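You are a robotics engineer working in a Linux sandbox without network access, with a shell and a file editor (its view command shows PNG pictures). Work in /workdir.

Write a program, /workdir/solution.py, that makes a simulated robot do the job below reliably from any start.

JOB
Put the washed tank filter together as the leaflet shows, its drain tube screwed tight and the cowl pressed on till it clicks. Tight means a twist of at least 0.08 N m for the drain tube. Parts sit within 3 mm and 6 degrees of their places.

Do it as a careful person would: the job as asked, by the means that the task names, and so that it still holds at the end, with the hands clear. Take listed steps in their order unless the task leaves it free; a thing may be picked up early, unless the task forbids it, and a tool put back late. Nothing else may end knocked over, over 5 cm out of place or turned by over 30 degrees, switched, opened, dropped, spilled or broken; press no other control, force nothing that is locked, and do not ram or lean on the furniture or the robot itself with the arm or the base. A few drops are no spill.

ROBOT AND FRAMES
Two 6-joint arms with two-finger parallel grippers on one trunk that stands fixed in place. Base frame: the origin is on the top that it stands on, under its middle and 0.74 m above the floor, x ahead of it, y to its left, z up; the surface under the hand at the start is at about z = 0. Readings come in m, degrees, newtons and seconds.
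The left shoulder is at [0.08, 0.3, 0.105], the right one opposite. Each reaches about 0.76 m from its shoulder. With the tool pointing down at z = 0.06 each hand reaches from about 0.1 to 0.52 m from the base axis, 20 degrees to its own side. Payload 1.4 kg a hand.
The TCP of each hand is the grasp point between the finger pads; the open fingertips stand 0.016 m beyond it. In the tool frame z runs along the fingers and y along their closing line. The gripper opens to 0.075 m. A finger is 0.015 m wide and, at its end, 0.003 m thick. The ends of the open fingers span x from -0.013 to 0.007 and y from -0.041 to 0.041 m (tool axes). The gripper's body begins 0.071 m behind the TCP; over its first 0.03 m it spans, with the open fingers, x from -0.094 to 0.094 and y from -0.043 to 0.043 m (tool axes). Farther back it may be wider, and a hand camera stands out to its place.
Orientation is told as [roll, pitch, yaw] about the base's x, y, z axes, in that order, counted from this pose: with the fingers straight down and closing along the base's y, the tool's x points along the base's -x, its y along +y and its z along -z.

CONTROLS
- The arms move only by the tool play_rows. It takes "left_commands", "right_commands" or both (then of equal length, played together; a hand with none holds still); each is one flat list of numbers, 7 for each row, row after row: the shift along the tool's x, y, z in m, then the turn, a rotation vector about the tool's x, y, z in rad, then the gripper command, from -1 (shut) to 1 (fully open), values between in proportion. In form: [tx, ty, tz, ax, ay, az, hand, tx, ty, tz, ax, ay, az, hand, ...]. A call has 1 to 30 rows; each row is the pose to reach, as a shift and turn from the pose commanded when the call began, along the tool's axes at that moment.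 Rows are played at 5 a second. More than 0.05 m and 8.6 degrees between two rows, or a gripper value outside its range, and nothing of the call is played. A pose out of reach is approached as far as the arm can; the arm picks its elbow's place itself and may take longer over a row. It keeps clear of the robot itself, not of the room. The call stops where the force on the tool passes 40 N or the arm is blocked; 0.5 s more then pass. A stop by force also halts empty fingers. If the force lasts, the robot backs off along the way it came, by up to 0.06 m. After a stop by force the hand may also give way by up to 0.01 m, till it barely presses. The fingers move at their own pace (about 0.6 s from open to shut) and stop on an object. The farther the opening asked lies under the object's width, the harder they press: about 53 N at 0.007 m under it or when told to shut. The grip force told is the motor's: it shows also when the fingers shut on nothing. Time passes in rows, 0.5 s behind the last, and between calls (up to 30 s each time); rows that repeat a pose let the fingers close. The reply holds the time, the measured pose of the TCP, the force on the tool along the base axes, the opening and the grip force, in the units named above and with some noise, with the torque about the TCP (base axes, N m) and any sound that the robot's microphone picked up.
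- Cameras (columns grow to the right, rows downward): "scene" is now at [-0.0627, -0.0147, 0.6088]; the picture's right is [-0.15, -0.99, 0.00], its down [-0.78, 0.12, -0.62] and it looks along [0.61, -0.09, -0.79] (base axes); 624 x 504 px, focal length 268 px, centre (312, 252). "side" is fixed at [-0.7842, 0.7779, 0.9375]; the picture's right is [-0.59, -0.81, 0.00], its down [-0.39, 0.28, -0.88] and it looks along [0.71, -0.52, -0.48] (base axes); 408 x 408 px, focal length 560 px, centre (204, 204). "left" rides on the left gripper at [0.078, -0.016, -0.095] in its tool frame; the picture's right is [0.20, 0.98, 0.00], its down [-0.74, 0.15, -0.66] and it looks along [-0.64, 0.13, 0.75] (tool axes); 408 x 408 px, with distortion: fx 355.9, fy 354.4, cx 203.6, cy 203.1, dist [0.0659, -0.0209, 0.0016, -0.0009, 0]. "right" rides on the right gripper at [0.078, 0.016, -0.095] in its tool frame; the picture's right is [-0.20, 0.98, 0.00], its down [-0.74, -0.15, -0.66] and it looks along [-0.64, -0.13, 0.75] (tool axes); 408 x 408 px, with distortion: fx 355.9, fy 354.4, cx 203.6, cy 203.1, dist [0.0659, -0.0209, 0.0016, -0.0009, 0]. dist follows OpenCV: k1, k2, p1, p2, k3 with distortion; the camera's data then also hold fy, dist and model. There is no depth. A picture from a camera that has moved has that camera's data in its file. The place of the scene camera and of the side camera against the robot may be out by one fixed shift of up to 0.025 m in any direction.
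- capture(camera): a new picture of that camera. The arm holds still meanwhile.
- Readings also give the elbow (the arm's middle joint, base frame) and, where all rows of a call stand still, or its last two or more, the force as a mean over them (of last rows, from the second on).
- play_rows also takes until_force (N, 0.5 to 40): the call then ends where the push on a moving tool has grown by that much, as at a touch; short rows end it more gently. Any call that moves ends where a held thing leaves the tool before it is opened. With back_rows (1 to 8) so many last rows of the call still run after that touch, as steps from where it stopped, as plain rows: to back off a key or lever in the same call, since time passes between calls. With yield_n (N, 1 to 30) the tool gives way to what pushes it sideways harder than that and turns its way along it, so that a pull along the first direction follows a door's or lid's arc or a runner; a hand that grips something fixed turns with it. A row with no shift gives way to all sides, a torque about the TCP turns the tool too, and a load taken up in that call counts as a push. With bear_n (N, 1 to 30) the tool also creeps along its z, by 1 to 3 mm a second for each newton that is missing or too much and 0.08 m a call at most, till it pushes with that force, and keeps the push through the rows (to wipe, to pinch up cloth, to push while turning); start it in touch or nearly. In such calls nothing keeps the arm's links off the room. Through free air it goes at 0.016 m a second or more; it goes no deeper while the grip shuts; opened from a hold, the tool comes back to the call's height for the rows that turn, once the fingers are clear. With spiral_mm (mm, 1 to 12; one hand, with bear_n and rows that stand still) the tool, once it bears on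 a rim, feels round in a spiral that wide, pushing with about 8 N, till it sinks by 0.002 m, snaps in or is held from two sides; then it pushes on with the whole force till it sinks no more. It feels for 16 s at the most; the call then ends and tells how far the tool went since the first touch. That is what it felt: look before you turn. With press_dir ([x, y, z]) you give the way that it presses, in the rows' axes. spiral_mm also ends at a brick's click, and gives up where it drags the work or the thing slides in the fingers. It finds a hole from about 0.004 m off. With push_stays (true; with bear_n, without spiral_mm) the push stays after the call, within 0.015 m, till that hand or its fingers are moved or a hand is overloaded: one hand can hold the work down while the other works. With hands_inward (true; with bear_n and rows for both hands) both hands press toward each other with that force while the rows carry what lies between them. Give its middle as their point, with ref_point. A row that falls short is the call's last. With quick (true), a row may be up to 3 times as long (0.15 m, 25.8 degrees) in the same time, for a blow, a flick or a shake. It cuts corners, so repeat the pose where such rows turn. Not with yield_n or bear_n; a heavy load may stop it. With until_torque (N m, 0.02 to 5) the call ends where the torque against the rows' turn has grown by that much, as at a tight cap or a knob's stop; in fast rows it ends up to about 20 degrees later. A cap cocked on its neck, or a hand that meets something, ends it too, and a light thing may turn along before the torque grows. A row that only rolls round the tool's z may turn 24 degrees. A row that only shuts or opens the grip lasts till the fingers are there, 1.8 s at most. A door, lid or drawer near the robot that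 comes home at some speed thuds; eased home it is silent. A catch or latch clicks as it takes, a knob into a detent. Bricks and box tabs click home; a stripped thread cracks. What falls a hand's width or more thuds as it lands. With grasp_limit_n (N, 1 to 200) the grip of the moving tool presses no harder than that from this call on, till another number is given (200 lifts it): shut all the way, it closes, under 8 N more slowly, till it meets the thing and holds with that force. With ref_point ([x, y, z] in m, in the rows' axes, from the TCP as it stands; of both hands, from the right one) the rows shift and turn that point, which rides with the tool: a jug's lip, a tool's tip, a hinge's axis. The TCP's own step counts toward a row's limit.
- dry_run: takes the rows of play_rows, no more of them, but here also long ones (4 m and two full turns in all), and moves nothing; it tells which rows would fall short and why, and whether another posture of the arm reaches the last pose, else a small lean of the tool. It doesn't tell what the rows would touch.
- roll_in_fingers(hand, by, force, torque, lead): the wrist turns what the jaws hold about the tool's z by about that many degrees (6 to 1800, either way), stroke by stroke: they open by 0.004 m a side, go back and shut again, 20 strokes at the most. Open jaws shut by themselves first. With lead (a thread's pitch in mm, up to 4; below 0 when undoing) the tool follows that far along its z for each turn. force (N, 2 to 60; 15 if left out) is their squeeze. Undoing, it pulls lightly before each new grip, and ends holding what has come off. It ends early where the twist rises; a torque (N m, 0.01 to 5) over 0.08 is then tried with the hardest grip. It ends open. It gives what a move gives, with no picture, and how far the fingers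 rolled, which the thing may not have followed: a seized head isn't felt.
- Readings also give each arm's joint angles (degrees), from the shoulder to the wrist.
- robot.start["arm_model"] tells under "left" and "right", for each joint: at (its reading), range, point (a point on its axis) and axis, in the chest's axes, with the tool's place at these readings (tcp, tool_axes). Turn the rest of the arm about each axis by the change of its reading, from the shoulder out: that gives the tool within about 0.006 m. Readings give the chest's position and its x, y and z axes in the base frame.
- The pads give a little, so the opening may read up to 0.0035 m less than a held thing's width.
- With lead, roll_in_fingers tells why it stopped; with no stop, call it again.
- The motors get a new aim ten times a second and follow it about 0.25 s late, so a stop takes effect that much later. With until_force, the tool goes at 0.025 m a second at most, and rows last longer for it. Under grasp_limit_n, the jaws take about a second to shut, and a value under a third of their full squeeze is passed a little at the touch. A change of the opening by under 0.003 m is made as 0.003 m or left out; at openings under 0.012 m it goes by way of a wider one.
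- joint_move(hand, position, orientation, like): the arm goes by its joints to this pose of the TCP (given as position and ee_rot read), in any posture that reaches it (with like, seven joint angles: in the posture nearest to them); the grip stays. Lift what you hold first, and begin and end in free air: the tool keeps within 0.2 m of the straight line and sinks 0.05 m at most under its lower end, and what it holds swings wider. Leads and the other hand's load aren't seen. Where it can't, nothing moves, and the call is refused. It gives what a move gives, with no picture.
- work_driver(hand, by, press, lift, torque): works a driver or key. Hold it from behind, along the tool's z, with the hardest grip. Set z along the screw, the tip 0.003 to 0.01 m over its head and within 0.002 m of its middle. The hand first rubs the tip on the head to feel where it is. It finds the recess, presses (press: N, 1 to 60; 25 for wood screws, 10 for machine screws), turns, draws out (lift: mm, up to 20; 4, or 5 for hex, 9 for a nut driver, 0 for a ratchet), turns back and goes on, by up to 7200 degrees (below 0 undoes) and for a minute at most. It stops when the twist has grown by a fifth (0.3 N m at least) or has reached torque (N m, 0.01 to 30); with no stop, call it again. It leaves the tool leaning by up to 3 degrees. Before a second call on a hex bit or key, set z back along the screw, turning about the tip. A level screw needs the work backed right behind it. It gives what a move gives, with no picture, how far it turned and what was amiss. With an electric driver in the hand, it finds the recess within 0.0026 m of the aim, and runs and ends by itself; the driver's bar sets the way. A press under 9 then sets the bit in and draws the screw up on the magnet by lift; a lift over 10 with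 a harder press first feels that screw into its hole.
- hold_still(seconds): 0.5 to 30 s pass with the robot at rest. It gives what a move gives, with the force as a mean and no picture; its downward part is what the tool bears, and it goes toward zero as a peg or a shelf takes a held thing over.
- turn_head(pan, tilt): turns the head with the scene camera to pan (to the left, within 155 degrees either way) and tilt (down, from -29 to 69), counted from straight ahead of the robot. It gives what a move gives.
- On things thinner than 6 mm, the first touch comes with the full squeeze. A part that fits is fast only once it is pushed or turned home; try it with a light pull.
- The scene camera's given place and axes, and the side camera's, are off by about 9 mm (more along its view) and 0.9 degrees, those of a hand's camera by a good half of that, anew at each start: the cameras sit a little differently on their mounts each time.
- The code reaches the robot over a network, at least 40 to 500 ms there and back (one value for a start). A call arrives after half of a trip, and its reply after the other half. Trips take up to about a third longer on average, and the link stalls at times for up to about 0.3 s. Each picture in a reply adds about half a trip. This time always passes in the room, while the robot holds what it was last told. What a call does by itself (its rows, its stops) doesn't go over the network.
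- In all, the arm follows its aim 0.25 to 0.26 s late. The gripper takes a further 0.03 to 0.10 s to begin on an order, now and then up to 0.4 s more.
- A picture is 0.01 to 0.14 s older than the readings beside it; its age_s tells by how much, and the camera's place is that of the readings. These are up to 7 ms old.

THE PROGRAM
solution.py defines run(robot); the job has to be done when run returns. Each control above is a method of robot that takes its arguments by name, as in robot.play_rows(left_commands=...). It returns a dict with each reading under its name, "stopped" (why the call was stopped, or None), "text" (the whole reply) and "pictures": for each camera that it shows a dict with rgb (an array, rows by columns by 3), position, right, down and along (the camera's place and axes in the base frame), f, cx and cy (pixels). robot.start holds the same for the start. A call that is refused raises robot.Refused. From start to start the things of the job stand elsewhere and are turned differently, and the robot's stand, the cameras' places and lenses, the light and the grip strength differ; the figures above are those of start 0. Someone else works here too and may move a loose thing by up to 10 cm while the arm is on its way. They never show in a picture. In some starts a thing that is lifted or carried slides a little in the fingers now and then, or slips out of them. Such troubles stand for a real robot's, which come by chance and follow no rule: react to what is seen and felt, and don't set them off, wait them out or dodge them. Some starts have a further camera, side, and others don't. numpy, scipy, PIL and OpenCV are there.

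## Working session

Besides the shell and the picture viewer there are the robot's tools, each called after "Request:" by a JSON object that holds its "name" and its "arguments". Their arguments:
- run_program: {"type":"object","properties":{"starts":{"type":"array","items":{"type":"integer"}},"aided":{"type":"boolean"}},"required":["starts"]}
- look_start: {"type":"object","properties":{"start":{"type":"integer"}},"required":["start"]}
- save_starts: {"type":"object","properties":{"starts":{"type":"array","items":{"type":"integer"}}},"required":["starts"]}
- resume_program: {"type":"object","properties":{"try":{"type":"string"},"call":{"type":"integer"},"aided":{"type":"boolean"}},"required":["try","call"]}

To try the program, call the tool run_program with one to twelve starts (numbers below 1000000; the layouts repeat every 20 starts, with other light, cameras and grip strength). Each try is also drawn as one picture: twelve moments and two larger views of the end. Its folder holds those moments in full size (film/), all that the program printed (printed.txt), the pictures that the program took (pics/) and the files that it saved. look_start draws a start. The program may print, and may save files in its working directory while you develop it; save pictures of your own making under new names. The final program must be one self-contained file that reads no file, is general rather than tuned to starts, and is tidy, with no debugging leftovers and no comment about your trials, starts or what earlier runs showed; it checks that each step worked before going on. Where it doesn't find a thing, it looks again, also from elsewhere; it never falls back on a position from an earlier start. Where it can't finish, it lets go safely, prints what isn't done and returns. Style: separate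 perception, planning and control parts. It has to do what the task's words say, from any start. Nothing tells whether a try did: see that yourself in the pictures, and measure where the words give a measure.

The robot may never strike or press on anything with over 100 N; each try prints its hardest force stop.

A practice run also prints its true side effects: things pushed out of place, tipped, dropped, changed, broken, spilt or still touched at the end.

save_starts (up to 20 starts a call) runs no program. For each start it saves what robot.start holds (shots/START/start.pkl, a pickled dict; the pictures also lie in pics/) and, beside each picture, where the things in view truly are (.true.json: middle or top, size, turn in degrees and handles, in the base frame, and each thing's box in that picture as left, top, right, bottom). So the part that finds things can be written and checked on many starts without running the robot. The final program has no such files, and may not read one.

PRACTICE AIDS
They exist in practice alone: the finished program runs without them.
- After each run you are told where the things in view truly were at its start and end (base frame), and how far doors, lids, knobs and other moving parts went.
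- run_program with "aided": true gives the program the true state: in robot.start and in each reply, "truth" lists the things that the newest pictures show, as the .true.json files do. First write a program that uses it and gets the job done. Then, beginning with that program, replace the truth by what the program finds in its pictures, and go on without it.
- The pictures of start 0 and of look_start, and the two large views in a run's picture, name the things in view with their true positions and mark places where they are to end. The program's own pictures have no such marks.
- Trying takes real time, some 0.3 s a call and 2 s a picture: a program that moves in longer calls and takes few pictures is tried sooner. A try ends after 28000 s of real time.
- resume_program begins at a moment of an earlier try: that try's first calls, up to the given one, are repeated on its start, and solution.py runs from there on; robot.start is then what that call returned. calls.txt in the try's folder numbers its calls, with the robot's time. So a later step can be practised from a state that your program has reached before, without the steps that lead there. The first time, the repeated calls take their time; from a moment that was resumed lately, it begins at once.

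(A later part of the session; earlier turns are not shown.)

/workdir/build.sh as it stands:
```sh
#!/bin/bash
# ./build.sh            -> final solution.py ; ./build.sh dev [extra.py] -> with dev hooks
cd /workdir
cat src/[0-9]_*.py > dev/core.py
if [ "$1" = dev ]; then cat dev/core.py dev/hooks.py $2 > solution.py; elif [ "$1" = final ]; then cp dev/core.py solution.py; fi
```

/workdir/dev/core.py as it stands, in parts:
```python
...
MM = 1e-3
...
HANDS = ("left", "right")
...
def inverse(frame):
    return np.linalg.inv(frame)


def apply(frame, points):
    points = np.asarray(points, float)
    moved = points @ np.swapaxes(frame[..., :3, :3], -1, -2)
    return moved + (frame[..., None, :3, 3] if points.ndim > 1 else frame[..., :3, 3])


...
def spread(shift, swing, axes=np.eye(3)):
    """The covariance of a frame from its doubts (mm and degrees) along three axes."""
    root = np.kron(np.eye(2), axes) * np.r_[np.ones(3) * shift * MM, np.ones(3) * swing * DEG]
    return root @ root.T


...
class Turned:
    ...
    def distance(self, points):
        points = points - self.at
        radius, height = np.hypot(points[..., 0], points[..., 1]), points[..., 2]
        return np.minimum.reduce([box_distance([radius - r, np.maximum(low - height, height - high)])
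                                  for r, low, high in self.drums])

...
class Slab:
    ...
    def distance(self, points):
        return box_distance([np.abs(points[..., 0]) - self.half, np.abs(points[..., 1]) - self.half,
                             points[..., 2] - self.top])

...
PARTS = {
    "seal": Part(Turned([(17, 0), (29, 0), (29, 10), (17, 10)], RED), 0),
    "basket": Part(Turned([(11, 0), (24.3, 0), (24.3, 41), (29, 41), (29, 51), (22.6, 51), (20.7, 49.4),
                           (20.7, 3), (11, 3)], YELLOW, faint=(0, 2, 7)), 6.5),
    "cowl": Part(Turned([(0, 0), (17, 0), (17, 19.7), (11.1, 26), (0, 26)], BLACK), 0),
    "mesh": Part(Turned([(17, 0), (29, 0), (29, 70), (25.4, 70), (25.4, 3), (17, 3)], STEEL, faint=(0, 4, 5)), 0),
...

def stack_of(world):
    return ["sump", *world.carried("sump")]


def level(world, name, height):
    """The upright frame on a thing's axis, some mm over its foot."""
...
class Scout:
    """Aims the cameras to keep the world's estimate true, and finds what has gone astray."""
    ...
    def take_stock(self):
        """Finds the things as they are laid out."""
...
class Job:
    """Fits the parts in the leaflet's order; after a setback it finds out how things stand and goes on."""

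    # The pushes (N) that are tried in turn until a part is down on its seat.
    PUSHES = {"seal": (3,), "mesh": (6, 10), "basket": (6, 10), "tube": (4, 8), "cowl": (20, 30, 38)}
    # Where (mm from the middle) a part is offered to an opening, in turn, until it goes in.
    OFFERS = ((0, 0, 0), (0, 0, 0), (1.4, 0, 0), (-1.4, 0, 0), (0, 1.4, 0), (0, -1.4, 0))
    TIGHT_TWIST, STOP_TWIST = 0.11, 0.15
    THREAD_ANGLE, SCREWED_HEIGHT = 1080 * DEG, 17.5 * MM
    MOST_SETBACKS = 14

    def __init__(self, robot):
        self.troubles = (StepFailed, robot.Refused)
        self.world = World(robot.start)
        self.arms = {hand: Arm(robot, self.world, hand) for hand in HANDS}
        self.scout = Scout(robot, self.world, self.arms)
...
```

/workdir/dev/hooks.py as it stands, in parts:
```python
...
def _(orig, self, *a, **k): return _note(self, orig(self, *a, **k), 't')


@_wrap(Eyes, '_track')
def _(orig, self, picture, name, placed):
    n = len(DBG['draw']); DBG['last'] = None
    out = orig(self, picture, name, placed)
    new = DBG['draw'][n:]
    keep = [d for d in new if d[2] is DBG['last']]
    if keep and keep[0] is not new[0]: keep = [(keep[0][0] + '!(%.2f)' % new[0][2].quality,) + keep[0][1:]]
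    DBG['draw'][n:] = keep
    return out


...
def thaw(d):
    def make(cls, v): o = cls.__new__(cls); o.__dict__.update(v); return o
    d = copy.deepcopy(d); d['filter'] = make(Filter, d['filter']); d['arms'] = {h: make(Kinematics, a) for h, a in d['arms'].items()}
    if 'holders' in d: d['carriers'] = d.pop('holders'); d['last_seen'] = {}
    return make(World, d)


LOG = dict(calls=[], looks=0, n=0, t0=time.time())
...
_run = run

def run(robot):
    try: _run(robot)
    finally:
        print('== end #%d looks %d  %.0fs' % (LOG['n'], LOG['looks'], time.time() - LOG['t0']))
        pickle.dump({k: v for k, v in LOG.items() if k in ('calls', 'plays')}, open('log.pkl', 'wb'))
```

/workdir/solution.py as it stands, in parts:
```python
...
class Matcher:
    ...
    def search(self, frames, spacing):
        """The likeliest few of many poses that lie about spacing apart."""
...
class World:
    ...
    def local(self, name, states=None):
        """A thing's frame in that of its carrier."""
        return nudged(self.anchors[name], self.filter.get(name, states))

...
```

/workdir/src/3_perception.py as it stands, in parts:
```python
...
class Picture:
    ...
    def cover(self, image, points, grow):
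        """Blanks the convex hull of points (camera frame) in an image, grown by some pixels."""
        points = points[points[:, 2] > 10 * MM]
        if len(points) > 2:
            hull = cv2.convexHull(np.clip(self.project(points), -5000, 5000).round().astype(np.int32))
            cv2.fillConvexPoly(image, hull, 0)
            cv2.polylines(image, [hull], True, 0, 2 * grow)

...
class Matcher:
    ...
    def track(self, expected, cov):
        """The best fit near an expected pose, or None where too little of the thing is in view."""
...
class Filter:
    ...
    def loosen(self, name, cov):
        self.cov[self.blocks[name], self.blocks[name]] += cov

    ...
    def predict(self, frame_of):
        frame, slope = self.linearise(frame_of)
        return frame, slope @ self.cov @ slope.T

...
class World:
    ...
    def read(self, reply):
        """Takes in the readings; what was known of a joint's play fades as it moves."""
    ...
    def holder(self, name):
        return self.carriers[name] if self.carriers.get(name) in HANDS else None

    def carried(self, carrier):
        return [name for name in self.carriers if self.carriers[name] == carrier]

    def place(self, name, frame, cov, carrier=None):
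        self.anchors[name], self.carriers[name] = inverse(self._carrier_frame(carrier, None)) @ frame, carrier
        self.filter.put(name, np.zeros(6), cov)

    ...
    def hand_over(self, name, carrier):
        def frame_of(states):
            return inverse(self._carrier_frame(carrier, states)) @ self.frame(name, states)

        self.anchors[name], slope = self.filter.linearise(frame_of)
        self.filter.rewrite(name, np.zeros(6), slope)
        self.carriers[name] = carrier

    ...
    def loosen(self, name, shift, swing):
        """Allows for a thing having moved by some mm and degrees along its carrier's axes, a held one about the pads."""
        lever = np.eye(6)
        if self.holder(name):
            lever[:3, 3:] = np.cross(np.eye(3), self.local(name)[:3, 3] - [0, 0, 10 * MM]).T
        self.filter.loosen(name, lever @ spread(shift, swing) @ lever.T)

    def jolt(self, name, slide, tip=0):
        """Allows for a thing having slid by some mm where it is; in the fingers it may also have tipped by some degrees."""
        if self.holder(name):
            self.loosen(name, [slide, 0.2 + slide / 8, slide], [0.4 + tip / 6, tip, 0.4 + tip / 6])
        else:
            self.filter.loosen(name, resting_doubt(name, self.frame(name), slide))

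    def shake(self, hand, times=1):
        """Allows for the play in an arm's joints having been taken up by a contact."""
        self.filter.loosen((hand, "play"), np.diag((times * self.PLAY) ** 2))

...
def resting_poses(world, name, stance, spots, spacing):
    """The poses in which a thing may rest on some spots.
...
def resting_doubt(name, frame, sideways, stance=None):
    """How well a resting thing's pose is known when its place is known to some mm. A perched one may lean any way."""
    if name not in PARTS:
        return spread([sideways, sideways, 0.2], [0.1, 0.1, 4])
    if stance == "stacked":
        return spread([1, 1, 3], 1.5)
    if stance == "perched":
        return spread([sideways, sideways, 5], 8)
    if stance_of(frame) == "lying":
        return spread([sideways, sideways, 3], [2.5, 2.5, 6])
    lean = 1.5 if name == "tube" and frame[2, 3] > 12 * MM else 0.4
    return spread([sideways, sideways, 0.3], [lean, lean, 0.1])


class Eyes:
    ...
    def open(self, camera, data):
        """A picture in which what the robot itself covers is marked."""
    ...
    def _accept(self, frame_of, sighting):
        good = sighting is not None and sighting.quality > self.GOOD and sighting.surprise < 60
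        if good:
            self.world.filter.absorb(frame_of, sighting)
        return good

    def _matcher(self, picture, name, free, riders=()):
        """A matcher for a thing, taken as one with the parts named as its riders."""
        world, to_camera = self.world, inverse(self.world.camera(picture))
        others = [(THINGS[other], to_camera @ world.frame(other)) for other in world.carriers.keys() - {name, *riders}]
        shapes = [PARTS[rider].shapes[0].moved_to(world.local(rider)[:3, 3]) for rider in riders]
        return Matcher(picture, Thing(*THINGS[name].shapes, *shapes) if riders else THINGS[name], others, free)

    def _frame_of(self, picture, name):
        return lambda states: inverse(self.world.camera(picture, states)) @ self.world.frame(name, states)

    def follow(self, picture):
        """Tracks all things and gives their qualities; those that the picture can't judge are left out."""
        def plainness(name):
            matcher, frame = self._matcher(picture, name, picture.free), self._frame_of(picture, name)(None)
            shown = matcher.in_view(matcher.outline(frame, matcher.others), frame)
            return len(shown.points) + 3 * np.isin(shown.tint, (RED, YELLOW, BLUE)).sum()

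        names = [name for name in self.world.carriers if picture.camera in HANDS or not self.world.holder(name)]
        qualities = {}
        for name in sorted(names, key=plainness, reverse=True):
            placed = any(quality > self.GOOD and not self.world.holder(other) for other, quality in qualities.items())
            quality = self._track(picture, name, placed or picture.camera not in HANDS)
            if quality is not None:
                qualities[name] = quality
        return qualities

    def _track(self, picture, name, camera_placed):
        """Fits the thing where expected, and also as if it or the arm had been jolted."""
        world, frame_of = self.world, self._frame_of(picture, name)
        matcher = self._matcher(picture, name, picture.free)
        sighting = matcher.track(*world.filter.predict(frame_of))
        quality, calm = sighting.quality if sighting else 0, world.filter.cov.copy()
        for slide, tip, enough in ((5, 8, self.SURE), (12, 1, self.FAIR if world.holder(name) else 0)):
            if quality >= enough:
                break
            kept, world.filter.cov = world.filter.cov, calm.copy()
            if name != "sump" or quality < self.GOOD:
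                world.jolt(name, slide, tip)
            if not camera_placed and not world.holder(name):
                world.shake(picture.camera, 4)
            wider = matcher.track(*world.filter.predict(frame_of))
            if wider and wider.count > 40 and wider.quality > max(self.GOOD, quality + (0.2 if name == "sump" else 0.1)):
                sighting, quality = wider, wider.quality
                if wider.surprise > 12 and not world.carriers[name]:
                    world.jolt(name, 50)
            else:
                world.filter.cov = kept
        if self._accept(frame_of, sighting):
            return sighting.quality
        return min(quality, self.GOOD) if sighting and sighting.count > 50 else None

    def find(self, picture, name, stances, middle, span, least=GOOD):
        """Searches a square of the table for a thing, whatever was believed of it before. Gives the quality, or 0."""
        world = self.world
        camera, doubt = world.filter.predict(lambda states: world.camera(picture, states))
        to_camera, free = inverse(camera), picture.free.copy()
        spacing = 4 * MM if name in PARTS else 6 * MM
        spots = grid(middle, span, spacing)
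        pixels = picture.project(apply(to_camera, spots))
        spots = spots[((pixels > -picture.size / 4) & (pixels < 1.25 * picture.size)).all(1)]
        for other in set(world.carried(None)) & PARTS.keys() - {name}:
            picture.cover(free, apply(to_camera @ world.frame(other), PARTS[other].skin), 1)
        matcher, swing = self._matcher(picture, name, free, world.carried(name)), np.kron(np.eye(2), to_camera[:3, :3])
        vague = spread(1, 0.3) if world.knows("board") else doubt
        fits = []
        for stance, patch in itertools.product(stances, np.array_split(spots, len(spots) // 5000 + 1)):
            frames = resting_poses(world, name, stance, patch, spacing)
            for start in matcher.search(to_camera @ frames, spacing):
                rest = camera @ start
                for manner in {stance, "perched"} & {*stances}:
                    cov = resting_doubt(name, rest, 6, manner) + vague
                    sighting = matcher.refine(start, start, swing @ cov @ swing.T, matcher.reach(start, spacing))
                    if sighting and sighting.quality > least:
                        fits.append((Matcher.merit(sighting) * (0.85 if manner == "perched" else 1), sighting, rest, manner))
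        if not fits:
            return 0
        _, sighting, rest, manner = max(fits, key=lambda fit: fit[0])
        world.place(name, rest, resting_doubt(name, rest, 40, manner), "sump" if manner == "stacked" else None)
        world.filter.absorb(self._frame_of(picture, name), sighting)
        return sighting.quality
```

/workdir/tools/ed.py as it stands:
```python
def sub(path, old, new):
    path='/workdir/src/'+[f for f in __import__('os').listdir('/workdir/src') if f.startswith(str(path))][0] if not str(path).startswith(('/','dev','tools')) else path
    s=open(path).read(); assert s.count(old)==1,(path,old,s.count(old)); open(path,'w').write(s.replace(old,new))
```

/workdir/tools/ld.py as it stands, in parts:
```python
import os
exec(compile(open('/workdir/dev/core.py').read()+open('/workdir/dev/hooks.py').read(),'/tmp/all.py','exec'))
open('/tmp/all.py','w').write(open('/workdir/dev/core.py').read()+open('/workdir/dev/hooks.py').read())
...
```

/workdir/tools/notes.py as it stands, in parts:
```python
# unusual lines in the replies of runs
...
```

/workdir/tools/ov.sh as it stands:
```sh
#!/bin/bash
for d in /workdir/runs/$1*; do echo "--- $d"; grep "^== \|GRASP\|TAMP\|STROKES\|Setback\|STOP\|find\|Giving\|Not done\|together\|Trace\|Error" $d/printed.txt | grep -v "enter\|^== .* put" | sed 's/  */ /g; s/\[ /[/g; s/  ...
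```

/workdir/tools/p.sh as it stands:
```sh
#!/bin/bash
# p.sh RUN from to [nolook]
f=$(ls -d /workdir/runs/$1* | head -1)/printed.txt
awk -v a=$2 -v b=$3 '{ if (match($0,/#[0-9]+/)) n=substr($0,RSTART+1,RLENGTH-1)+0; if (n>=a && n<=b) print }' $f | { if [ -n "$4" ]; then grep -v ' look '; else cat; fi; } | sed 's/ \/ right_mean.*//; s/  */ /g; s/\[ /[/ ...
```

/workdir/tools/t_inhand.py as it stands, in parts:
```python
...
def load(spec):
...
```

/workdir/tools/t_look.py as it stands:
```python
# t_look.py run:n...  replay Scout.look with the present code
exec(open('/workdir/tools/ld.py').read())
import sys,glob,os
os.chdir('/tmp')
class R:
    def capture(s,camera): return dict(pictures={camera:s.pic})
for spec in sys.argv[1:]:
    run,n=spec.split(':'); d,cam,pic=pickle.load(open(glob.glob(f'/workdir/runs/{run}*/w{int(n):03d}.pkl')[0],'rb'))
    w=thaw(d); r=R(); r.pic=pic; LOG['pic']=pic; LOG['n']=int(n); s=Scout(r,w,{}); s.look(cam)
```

View /tmp/s.png

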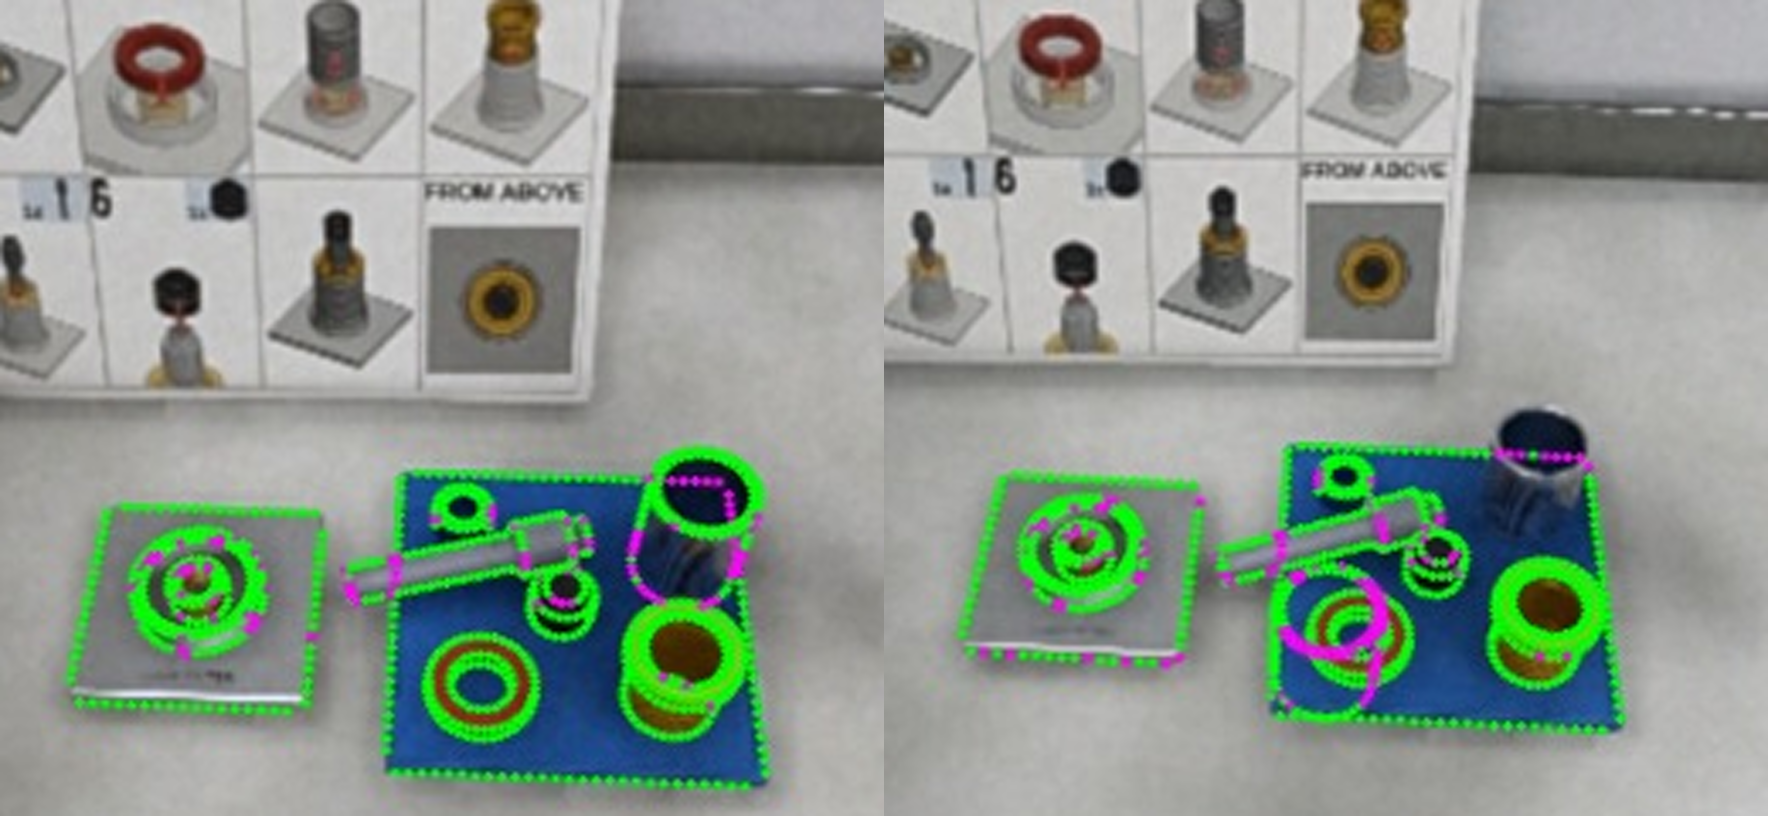

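```bash
cd /workdir && cat > /tmp/e.py <<'EOF'
exec(open('/workdir/tools/ed.py').read())
s=open('/workdir/src/3_perception.py').read()
a=s.index('        qualities = {}\n        for name in sorted(names, key=plainness'); b=s.index('    def find(self, picture')
s=s[:a]+'''        qualities = {}
        for name in sorted(names, key=plainness, reverse=True):
            seen = {other for other, quality in qualities.items() if quality > self.GOOD and not self.world.holder(other)}
            quality = self._track(picture, name, seen)
            if quality is not None:
                qualities[name] = quality
        return qualities

    def _track(self, picture, name, seen):
        """Fits the thing where expected, and also as if it or the arm had been jolted, given what is seen already."""
        world, frame_of = self.world, self._frame_of(picture, name)
        matcher = self._matcher(picture, name, picture.free)
        sighting = matcher.track(*world.filter.predict(frame_of))
        quality, calm = sighting.quality if sighting else 0, world.filter.cov.copy()
        base = "sump" if name in world.stack() else name
        pinned = base == "sump" and seen.intersection(world.stack())
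        for slide, tip, enough in ((5, 8, self.SURE), (12, 1, self.FAIR if world.holder(name) else 0)):
            if quality >= enough:
                break
            kept, world.filter.cov = world.filter.cov, calm.copy()
            if name != "sump":
                world.jolt(name, slide, tip)
            if base == "sump" and quality < self.GOOD and not pinned:
                world.jolt("sump", slide)
            elif name == "sump" and quality < self.GOOD:
                world.jolt_under_stack()
            if picture.camera in HANDS and not seen and not world.holder(name):
                world.shake(picture.camera, 4)
            wider = matcher.track(*world.filter.predict(frame_of))
            if wider and wider.count > 40 and wider.quality > max(self.GOOD, quality + (0.2 if name == "sump" else 0.1)):
                sighting, quality = wider, wider.quality
                if wider.surprise > 12 and not (pinned or world.holder(name)):
                    world.jolt(base, 50)
            else:
                world.filter.cov = kept
        if self._accept(frame_of, sighting):
            return sighting.quality
        return min(quality, self.GOOD) if sighting and sighting.count > 50 else None

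'''+s[b:]
open('/workdir/src/3_perception.py','w').write(s)
sub(3, '''        else:
            self.filter.loosen(name, resting_doubt(name, self.frame(name), slide))
''', '''        else:
            self.filter.loosen(name, resting_doubt(name, self.frame(name), slide, self.carriers[name] and "stacked"))

    def jolt_under_stack(self):
        """Allows for the sump lying a little beside the parts that are stacked on it."""
        riders = self.carried("sump")
        for rider in riders:
            self.hand_over(rider, None)
        self.loosen("sump", [2, 2, 0], [0, 0, 2])
        for rider in riders:
            self.hand_over(rider, "sump")
''')
sub(3, "return spread([1, 1, 3], 1.5)", "return spread([1.5, 1.5, 3], 1.5)")
sub(3, '''    def place(self, name, frame, cov, carrier=None):''', '''    def stack(self):
        return ["sump", *self.carried("sump")]

    def place(self, name, frame, cov, carrier=None):''')
sub(4, '''def stack_of(world):
    return ["sump", *world.carried("sump")]


''', '')
import re
for f in ('4_planning','6_job'):
    p=f'/workdir/src/{f}.py'; s=open(p).read(); s=re.sub(r'stack_of\(((?:self\.)?world)\)', r'\1.stack()', s); open(p,'w').write(s)
sub(3, '''        for other in set(world.carried(None)) & PARTS.keys() - {name}:
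            picture.cover(free, apply(to_camera @ world.frame(other), PARTS[other].skin), 1)
''', '''        neighbours = {other: world.frame(other) for other in world.carried(None) if other in PARTS and other != name}
        for other, frame in neighbours.items():
            picture.cover(free, apply(to_camera @ frame, PARTS[other].skin), 1)
''')
sub(3, '''            frames = resting_poses(world, name, stance, patch, spacing)
''', '''            frames = resting_poses(world, name, stance, patch, spacing)
            for other, frame in neighbours.items() if name in PARTS and stance == "upright" else ():
                frames = frames[PARTS[other].distance(apply(inverse(frame), frames[:, :3, 3])) > PARTS[name].radius - 6 * MM]
''')
sub(6, "TIGHT_TWIST, STOP_TWIST = 0.11, 0.15", "TIGHT_TWIST, STOP_TWIST = 0.14, 0.15")
sub('dev/hooks.py', "def _(orig, self, picture, name, placed):", "def _(orig, self, picture, name, placed):  ")
EOF
python3 /tmp/e.py && ./build.sh dev && python3 tools/t_look.py 024_start14:187 024_start14:199 024_start14:275 024_start19:4 | cut -c1-200; cat > /tmp/t.py <<'EOF'
exec(open('/workdir/tools/ld.py').read())
os.chdir('/tmp')
class R:
    def capture(s,camera): return dict(pictures={camera:s.pic})
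    def turn_head(s,**k): pass
d,cam,pic=pickle.load(open('/workdir/runs/024_start19/w004.pkl','rb'))
w=thaw(d); r=R(); r.pic=pic; LOG['pic']=pic; r.start=dict(pictures=dict(left=0,right=0)); s=Scout(r,w,{}); s.park=lambda *a:None; s.eyes.calibrate=lambda *a:None; s.take_stock()
EOF
python3 /tmp/t.py
```

```text
  #187 look left corr [-0.38 -0.19 -0.15]: basket q0.85 n193 s0 | tube q0.75 n140 s2 | board q0.71 n31 s3 | sump!(0.33) q0.79 n99 s2 | mesh q0.65 n96 s0
       basket on sump [ 0.08  0.56 52.63] axis [0.14 0.03] 
       mesh on sump [-0.66  0.58 23.22] axis [ 0.76 -0.01] 
       tube on sump [ 0.24 -0.1  20.  ] axis [ 0.07 -0.07] 
  #199 look left corr [-1.75 -0.11 -0.35]: basket q0.82 n191 s3 | tube q0.71 n138 s1 | board q0.49 n37 s2 | sump!(0.30) q0.65 n100 s2 | mesh!(0.18) q0.77 n99 s3
       basket on sump [ 0.44  0.2  52.56] axis [0.27 0.07] 
       mesh on sump [-0.69  0.85 24.79] axis [0.82 0.08] 
       tube on sump [ 0.15 -0.16 18.74] axis [ 0.45 -0.26] 
   #275 find board up in left span 0.13 -> q0.00  (0.3s)
  #275 look left corr [4.07 0.63 2.27]: basket q0.03 n67 s0 | board q0.12 n51 s5 | tube!(0.21) q0.73 n83 s5 | cowl q0.85 n98 s3
       basket on sump [ 0.13 -0.79 52.24] axis [0.26 0.25] 
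       cowl on sump [ 13.48   0.76 175.43] axis [-0.13 -0.48] in hand [ 3.    0.07 22.34] axis [-0.44 -0.   -0.9 ]
       tube on sump [-2.17 -0.5  14.67] axis [-0.13 -0.02] 
  #4 look scene corr None: 
  #0 look scene corr None: 
   #0 find board up in scene span 0.40 -> q0.79 [340.9  -77.61   0.  ] axis [-0. -0.] (2.0s)
   #0 find sump up in scene span 0.40 -> q0.63 [338.05 142.82   0.  ] axis [-0.   -0.01] (2.1s)
   #0 find seal up in scene span 0.13 -> q0.90 [288.48 -27.83   8.01] axis [-0.06  0.02] (0.1s)
   #0 find basket up in scene span 0.13 -> q0.86 [ 287.79 -130.67    8.  ] axis [-0.04  0.05] (0.1s)
   #0 find cowl up in scene span 0.13 -> q0.77 [340.62 -73.13   8.  ] axis [-0.01  0.  ] (0.1s)
   #0 find mesh up in scene span 0.13 -> q0.47 [ 388.75 -131.1     7.99] axis [-0.    0.12] (0.1s)
   #0 find tube up in scene span 0.01 -> q0.00  (0.1s)
   #0 find tube ly in scene span 0.13 -> q0.71 [331.53  57.48  17.89] axis [ 0.33 -0.94  0.05] (2.1s)
```

```bash
cd /workdir && cat > /tmp/e.py <<'EOF'
exec(open('/workdir/tools/ed.py').read())
sub('dev/hooks.py', '''def run(robot):
    try: _run(robot)
    finally:
        print('== end #%d looks %d  %.0fs' % (LOG['n'], LOG['looks'], time.time() - LOG['t0']))
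''', '''def run(robot):
    import contextlib
    try:
        with open('trace.txt', 'w', buffering=1) as f, contextlib.redirect_stdout(f):
            try: _run(robot)
            finally: print('== end #%d looks %d  %.0fs' % (LOG['n'], LOG['looks'], time.time() - LOG['t0']))
    finally:
        n = 0
        for line in open('trace.txt'):
            m = re.search(r'#(\\d+)', line); n = m[1] if m else n
            if re.match(r'Setback|Giving|Not done|The tank|== end|.*nip ->', line): print('#%s' % n, line.strip())
        w = LOG['job'].world
        print(' '.join('%s %s' % (k, np.round(w.local(k)[:3, 3] * 1e3, 1).tolist()) for k in w.carried('sump')))
''')
EOF
python3 /tmp/e.py; sed -i 's#\$d/printed.txt#$(ls $d/trace.txt $d/printed.txt 2>/dev/null | tail -1)#' tools/ov.sh; sed -i 's#^f=.*#d=$(ls -d /workdir/runs/$1* | head -1); f=$(ls $d/trace.txt $d/printed.txt 2>/dev/null | tail -1)#' tools/p.sh; ./build.sh dev; python3 -c "import ast;ast.parse(open('solution.py').read())"; du -sh runs; df -h /workdir | tail -1
```

```text
1.3G	runs
/dev/vda        252G  3.1G   79G   4% /
```

Request:
{"name": "run_program", "arguments": {"starts": [53,56,58,48,49,50,41,45]}}

```text
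start 53: the program ran to its end; ended at 512 s after 297 calls; force stops 0; side effects: none; picture: runs/025_start53/film.png
truly, at the start (base frame, m): 
truly, at the end (base frame, m): 
#258 == #258 nip -> 0.2
#297 The tank filter is together.
#297 == end #297 looks 90  715s
basket [0.0, -0.9, 53.1] cowl [1.2, -0.1, 142.0] mesh [0.4, 0.3, 24.7] tube [-1.4, 0.0, 17.4]

start 56: the program ran to its end; ended at 504 s after 337 calls; force stops 0; side effects: none; picture: runs/025_start56/film.png
truly, at the start (base frame, m): 
truly, at the end (base frame, m): 
#301 == #301 nip -> 0.29000000000000004
#337 The tank filter is together.
#337 == end #337 looks 99  806s
basket [-0.1, -0.6, 52.2] cowl [1.1, 0.1, 140.7] mesh [1.1, 0.1, 23.5] tube [-0.3, 0.4, 14.3]

start 58: the program ran to its end; ended at 472 s after 308 calls; force stops 0; side effects: none; picture: runs/025_start58/film.png
truly, at the start (base frame, m): 
truly, at the end (base frame, m): 
#269 == #269 nip -> 0.25
#308 The tank filter is together.
#308 == end #308 looks 91  707s
basket [-0.3, -1.0, 51.8] cowl [1.5, -0.5, 140.5] mesh [0.6, -0.8, 21.8] tube [-0.3, 0.3, 14.2]

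start 48: the program ran to its end; ended at 485 s after 310 calls; force stops 0; side effects: none; picture: runs/025_start48/film.png
truly, at the start (base frame, m): 
truly, at the end (base frame, m): 
#21 Setback: the part slipped out of the fingers
#276 == #276 nip -> 0.22
#310 The tank filter is together.
#310 == end #310 looks 99  698s
basket [-0.1, 0.1, 52.4] cowl [0.7, 0.5, 140.8] mesh [-0.5, 0.5, 24.2] tube [-1.7, 0.7, 16.7]

start 49: the program ran to its end; ended at 450 s after 296 calls; force stops 0; side effects: none; picture: runs/025_start49/film.png
truly, at the start (base frame, m): 
truly, at the end (base frame, m): 
#260 == #260 nip -> 0.24000000000000002
#296 The tank filter is together.
#296 == end #296 looks 88  663s
basket [0.8, -0.6, 52.2] cowl [1.3, 0.2, 140.8] mesh [0.8, 0.1, 24.1] tube [-0.5, 0.4, 14.7]

start 50: the program ran to its end; ended at 423 s after 284 calls; force stops 0; side effects: none; picture: runs/025_start50/film.png
truly, at the start (base frame, m): 
truly, at the end (base frame, m): 
#250 == #250 nip -> 0.35
#284 The tank filter is together.
#284 == end #284 looks 88  640s
basket [-0.4, -0.1, 52.1] cowl [0.9, -0.6, 140.5] mesh [1.1, -0.2, 22.5] tube [-0.4, 0.3, 14.3]

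start 41: the program ran to its end; ended at 566 s after 313 calls; force stops 0; side effects: none; picture: runs/025_start41/film.png
truly, at the start (base frame, m): 
truly, at the end (base frame, m): 
#252 == #252 nip -> 0.52
#288 Setback: the cowl doesn't go home
#313 The tank filter is together.
#313 == end #313 looks 100  806s
basket [-0.3, -0.9, 52.8] cowl [2.4, -1.2, 141.1] mesh [0.0, 0.3, 24.4] tube [-0.7, 1.2, 15.0]

start 45: the program ran to its end; ended at 519 s after 281 calls; force stops 0; side effects: none; picture: runs/025_start45/film.png
truly, at the start (base frame, m): 
truly, at the end (base frame, m): 
#245 == #245 nip -> 0.37
#281 The tank filter is together.
#281 == end #281 looks 88  730s
basket [-0.5, 0.1, 52.4] cowl [0.3, 0.1, 140.7] mesh [-3.8, 0.3, 25.5] tube [-1.4, 0.2, 14.4]
```

```bash
cd /workdir; for s in 53 48; do echo "-- $s"; n=$(grep -o "#[0-9]* screw_tube" runs/025_start$s/trace.txt | tr -dc 0-9); W=175 tools/p.sh 025_start$s $n 400 | grep "look left\|look right\|tube on\|cowl on\|Setb\|find\|STOP\|nip" | sed 's/ n[0-9]* s\([0-9]*\)//g; s/in hand.*//; s/corr \[[^]]*\]//; s/ on sump//; s/basket q[0-9.]* |//; s/| board q[0-9.]*//' | awk '/^ (tube|cowl)/{printf "%s",$0;next}{printf "\n%s",$0}' | cut -c1-190 | tail -22; echo; done
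```

```text
-- 53
 #217 look left :  board q0.91 | tube q0.67 | mesh q0.78 | sump q0.61 | cowl q0.82 tube [-0.72 0.59 17.81] axis [0.35 -0.31] 
 #224 look left :  board q0.90 | tube q0.71 | mesh q0.73 | sump q0.58 | cowl q0.84 tube [-0.73 0.65 17.27] axis [0.35 -0.32] 
 #229 look left :  board q0.93 | tube q0.70 | mesh q0.75 | sump q0.56 | cowl q0.80 tube [-0.71 0.69 16.75] axis [0.36 -0.28] 
 #236 look left :  board q0.90 | tube q0.69 | mesh q0.73 | sump q0.65 | cowl q0.81 tube [-0.72 0.75 16.41] axis [0.33 -0.19] 
 #241 look left :  board q0.91 | tube q0.68 | mesh q0.75 | sump q0.62 | cowl q0.88 tube [-0.7 0.77 15.79] axis [0.32 -0.22] 
 #248 play_rows {'until_torque': 0.15} -> STOP stopped in row 13 (left hand): the torque grew by the amount asked; the commanded pose is now the measured one | HEARD None
 #250 look left :  tube q0.63  | mesh q0.68 | sump q0.77 | cowl q0.87 tube [-0.73 0.55 15.12] axis [0.5 -0.18] 
== #250 nip (620s)
 #258 look left :  tube q0.73  | mesh q0.70 | sump q0.79 | cowl q0.86 tube [-0.74 0.45 15.07] axis [0.51 -0.05] 
== #258 nip -> 0.2
 #264 look left : board q0.86 | cowl q0.85
 #266 look left : board q0.94 | cowl q0.74
 #269 look left : board q0.99 | cowl q0.77
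 #271 look left : board q0.99 | cowl q0.88 cowl [4.2 -187.7 6.97] axis [0.29 0.08] 
 #273 look left : board q0.88 | cowl q0.89 cowl [4.46 -187.01 40.14] axis [0.41 -0.05] 
 #277 look left :  board q0.86 | cowl q0.84 | tube q0.73 | sump q0.61 cowl [-1.58 -1.06 176.16] axis [0.01 0.23]  tube [-0.61 0.2 14.99] axis [0.63 -0.1] 
 #279 look left :  board q0.85 | cowl q0.82 | tube q0.76 | sump q0.58 cowl [1.39 0.97 159.] axis [-0.19 -0.06]  tube [-0.61 0.09 15.05] axis [0.61 -0.05] 
 #282 look left :  board q0.86 | cowl q0.81 | tube q0.81 | sump q0.56 cowl [0.45 -0.45 156.27] axis [0.01 -0.]  tube [-0.66 0.04 15.13] axis [0.6 -0.01] 
 #289 look left :  board q0.86 | cowl q0.75 | tube!(0.76) q0.87 | mesh q0.74 | sump q0.54 cowl [1.31 -0.32 145.19] axis [-0.43 0.23]  tube [-1.5 -0.03 17.29] axis [0.31 0.33] 
 #291 play_rows {} -> STOP None | HEARD snap
 #293 look left :  board q0.84 | cowl q0.87 | tube q0.72 | mesh q0.76 | sump q0.60 cowl [1.4 -0.2 141.8] axis [0.67 -0.12]  tube [-1.47 -0.01 17.44] axis [0.22 0.34] 
 #296 look left :  board q0.89 | cowl q0.91 | tube q0.82 | sump q0.52 | mesh q0.61 cowl [1.32 -0.08 141.97] axis [0.72 0.21]  tube [-1.39 -0.05 17.44] axis [0.23 0.35] 

-- 48
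 #234 look left :  board q0.95 | tube q0.67 | sump q0.51 | mesh q0.70 | cowl q0.71 tube [-0.64 1. 17.18] axis [-0.2 -0.2] 
 #242 look left :  board q0.96 | tube q0.62 | sump q0.55 | mesh q0.69 | cowl q0.75 tube [-0.71 1.04 16.92] axis [-0.18 -0.09] 
 #247 look left :  board q0.95 | tube q0.71 | sump q0.50 | mesh q0.63 | cowl q0.78 tube [-0.76 1.06 16.84] axis [-0.2 0.18] 
 #254 look left :  board q0.96 | tube q0.70 | sump q0.52 | mesh q0.67 | cowl q0.75 tube [-0.76 1.09 16.47] axis [-0.19 0.22] 
 #262 look left :  board q0.96 | tube q0.73 | sump q0.62 | mesh q0.66 | cowl q0.75 tube [-0.59 1.05 15.66] axis [-0.29 0.23] 
 #267 play_rows {'until_torque': 0.15} -> STOP stopped in row 11 (left hand): the torque grew by the amount asked; the commanded pose is now the measured one | HEARD None
 #269 look left :  board q0.89 | tube q0.72 | sump q0.66 | mesh q0.63 | cowl q0.82 tube [-0.54 0.77 14.76] axis [-0.19 0.08] 
== #269 nip (621s)
 #276 look left :  tube q0.69  | sump q0.68 | mesh q0.64 | cowl q0.85 tube [-0.6 0.53 14.31] axis [0.01 0.06] 
== #276 nip -> 0.22
 #283 look left : board q0.84 | cowl q0.77
 #285 look left : board q0.85 | cowl q0.76
 #287 look left : board q0.77 | cowl q0.74
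 #289 look left : board q0.75 | cowl q0.88 cowl [57.13 -198.74 7.53] axis [0.13 0.04] 
 #291 look left : board q0.73 | cowl q0.91 cowl [57.38 -199.06 40.58] axis [0.29 -0.12] 
 #295 look left :  board q0.88 | tube q0.67 | cowl q0.74 cowl [-3.96 0.14 173.31] axis [-1.41 1.46]  tube [-0.59 0.4 14.28] axis [0.11 0.03] 
 #297 look left :  board q0.87 | cowl q0.82 | tube q0.73 | mesh q0.62 cowl [0.99 1.59 157.81] axis [-0.15 0.07]  tube [-0.65 0.41 14.29] axis [0.13 0.04] 
 #300 look left :  board q0.88 | cowl q0.83 | tube q0.76 | mesh q0.69 | sump q0.37 cowl [-0.18 0.9 155.17] axis [0.12 -0.06]  tube [-0.72 0.44 14.32] axis [0.16 0.04] 
 #302 look left :  board q0.88 | cowl q0.79 | tube!(0.73) q0.84 | mesh q0.69 | sump q0.48 cowl [0.54 0.01 145.57] axis [-0.37 0.29]  tube [-1.61 0.61 16.33] axis [-0.16 0.36] 
 #304 play_rows {} -> STOP None | HEARD snap
 #306 look left :  board q0.88 | cowl q0.86 | tube q0.77 | mesh q0.68 | sump q0.56 cowl [0.85 0.07 140.98] axis [0.38 -0.02]  tube [-1.74 0.63 16.65] axis [-0.28 0.42] 
 #309 look left :  board q0.88 | cowl q0.89 | tube q0.79 | mesh q0.70 cowl [0.55 0.16 140.79] axis [0.26 0.36]  tube [-1.74 0.62 16.74] axis [-0.3 0.44] 
```

```bash
cd /workdir && W=150 tools/p.sh 025_start41 240 313 | grep "swing\|grasp\|cowl on\|Setb\|STOP\|press\|==\|GRASP" | sed 's/miss \[[^]]*\]//; s/ lag.*//' | cut -c1-150
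```

```text
 #240 left swing(1) -> True at [176.82 178.16 135.31] F [1.1, -0.2, 3.1] Tz -0.05 gap 47.2 0.1
 #241 left grasp(1) at [176.4 179.15 135.39] F [0.2, 1.2, 0.0] Tz -0.03 gap 29.6 10.0
 #242 play_rows {'until_torque': 0.15} -> STOP stopped in row 13 (left hand): the torque grew by the amount asked; the commanded pose is now the measu
 #242 left swing(1) -> False at [181.08 186.53 134.92] F [2.3, -0.1, 1.2] Tz -0.2 gap 29.4 9.1
== #244 nip (625s)
 #245 left swing(1) -> True at [178.31 180.81 134.97] F [-2.5, 1.6, -4.1] Tz 0.01 gap 47.2 0.2
 #246 left swing(1) -> True at [179.48 183.43 136.1] F [1.9, 0.4, 0.9] Tz -0.04 gap 47.2 0.0
 #247 left swing(1) -> True at [178.27 180.52 135.13] F [0.9, 1.5, 0.5] Tz -0.05 gap 47.2 0.0
 #249 left grasp(1) at [179.15 182.75 135.57] F [0.8, -1.3, 1.6] Tz 0.0 gap 29.0 15.3
 #250 left swing(1) -> True at [181.7 181.91 135.04] F [-1.5, -2.1, 0.6] Tz 0.48 gap 29.0 15.1
== #252 nip -> 0.52
== #253 fit cowl (644s)
GRASP cowl upright left cost 2.9 tilt 35 h 6 q [-69. -0. 132. 13. 2. 2.] home 0.3s
 #265 left grasp(1) at [180.65 -23.84 26.] F [-0.4, 0.3, -0.2] Tz -0.01 gap 32.8 31.2
 cowl on sump [1.99 -212.38 7.41] axis [-0.04 0.16] in hand [2.23 0.27 21.11] axis [-0.57 -0. -0.82]
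 cowl on sump [1.66 -211.48 41.53] axis [0. 0.27] in hand [2.03 0.25 21.31] axis [-0.57 -0. -0.82]
== #268 put cowl (664s)
 cowl on sump [-0.2 -0. 177.63] axis [0.18 0.08] in hand [1.89 0.27 21.59] axis [-0.57 -0. -0.82]
== #272 enter cowl (674s)
 cowl on sump [0.51 0.42 158.08] axis [0.01 -0.09] in hand [1.86 0.27 21.63] axis [-0.57 -0. -0.82]
 cowl on sump [0.71 -0.03 155.78] axis [-0.27 0.04] in hand [1.86 0.27 21.63] axis [-0.57 -0. -0.82]
 cowl on sump [1.78 -0.94 143.55] axis [0. 0.22] in hand [2.21 0.22 21.31] axis [-0.58 -0. -0.82]
 pressed: tip [1.75 0.46 145.32] F None [-2.4, 1.6, 15.9] T [0.0, -0.07, 0.02]
 pressed: tip [1.38 -0.77 147.6] F None [1.2, 2.1, 1.2] T [-0.05, 0.03, -0.1]
 #281 left press(2) at [176.67 185.6 160.92]  F [1.2, 2.1, 1.2] Tz -0.1 gap 32.8 31.8
 cowl on sump [2.68 -1.56 143.12] axis [-0.99 1.32] in hand [1.99 0.25 21.49] axis [-0.57 -0. -0.82]
 pressed: tip [1.72 0.32 146.18] F None [-1.7, 2.5, 14.4] T [-0.02, -0.05, -0.03]
 pressed: tip [1.7 -0.5 148.54] F None [0.0, 0.6, -1.2] T [-0.07, -0.05, -0.04]
 #284 left press(2) at [176.8 185.9 161.77]  F [0.0, 0.6, -1.2] Tz -0.04 gap 32.8 31.5
 cowl on sump [2.62 -1.19 143.3] axis [-1.38 1.12] in hand [2.02 0.28 21.47] axis [-0.58 -0. -0.82]
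 pressed: tip [2.15 0.9 145.69] F None [-2.3, 2.2, 12.2] T [-0.12, -0.12, 0.0]
 pressed: tip [2.32 -0.11 147.69] F None [-2.2, -0.7, -3.7] T [-0.08, -0.1, -0.03]
 #287 left press(2) at [177.58 186.26 161.02]  F [-2.2, -0.7, -3.7] Tz -0.03 gap 32.8 31.0
 cowl on sump [2.7 -1.42 142.96] axis [-0.54 1.26] in hand [2.02 0.19 21.49] axis [-0.58 -0. -0.82]
Setback: the cowl doesn't go home
== #288 recover (730s)
 cowl on sump [80.69 163.08 170.79] axis [9.85 2.13] in hand [2.02 0.19 21.48] axis [-0.58 -0. -0.82]
== #293 fit cowl (750s)
== #293 put cowl (750s)
 cowl on sump [-0.26 0.33 175.14] axis [-0.01 0.01] in hand [1.9 0.27 21.59] axis [-0.58 -0. -0.82]
== #297 enter cowl (766s)
 cowl on sump [2.35 1.06 157.53] axis [-0.22 0.1] in hand [1.88 0.28 21.61] axis [-0.58 -0. -0.82]
 cowl on sump [0.84 0.46 155.85] axis [-0.18 0.11] in hand [1.89 0.28 21.59] axis [-0.58 -0. -0.82]
 cowl on sump [2.01 -0.87 144.37] axis [-0.68 0.35] in hand [2.18 0.31 21.29] axis [-0.58 -0.01 -0.82]
 #306 play_rows {} -> STOP None | HEARD snap
 pressed: tip [1.82 0.23 145.31] F None [-1.0, 1.4, 13.4] T [0.04, -0.18, 0.04]
 pressed: tip [1.55 -0.56 146.86] F None [-1.7, -1.9, 4.0] T [0.04, 0.0, 0.08]
 #307 left press(2) at [176.82 185.77 160.24]  F [-1.7, -1.9, 4.0] Tz 0.08 gap 32.8 31.3
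 cowl on sump [2.11 -1.11 141.41] axis [0.05 0.15] in hand [2.25 0.23 21.22] axis [-0.59 -0. -0.81]
 cowl on sump [2.13 -1.35 141.14] axis [0.19 0.09] 
== #311 leave (803s)
== end #313 looks 100 806s
```

```bash
cd /workdir && wc -l src/*.py && python3 tools/notes.py 025_start41 | cut -c1-200 | tail -30
```

```text
   205 src/1_geometry.py
   227 src/2_models.py
   651 src/3_perception.py
   347 src/4_planning.py
   272 src/5_control.py
   310 src/6_job.py
  2012 total
/workdir/runs/025_start41
   5 left hand out of reach, approached as far as the arm can: row # (row #: the arm would meet the robot's body; short by # m and # degrees) [57, 280, 283, 286, 306]
   1 stopped in row # (left hand): the torque grew by the amount asked; the commanded pose is now the measured one [242]
   1 heard: snap [306]
```

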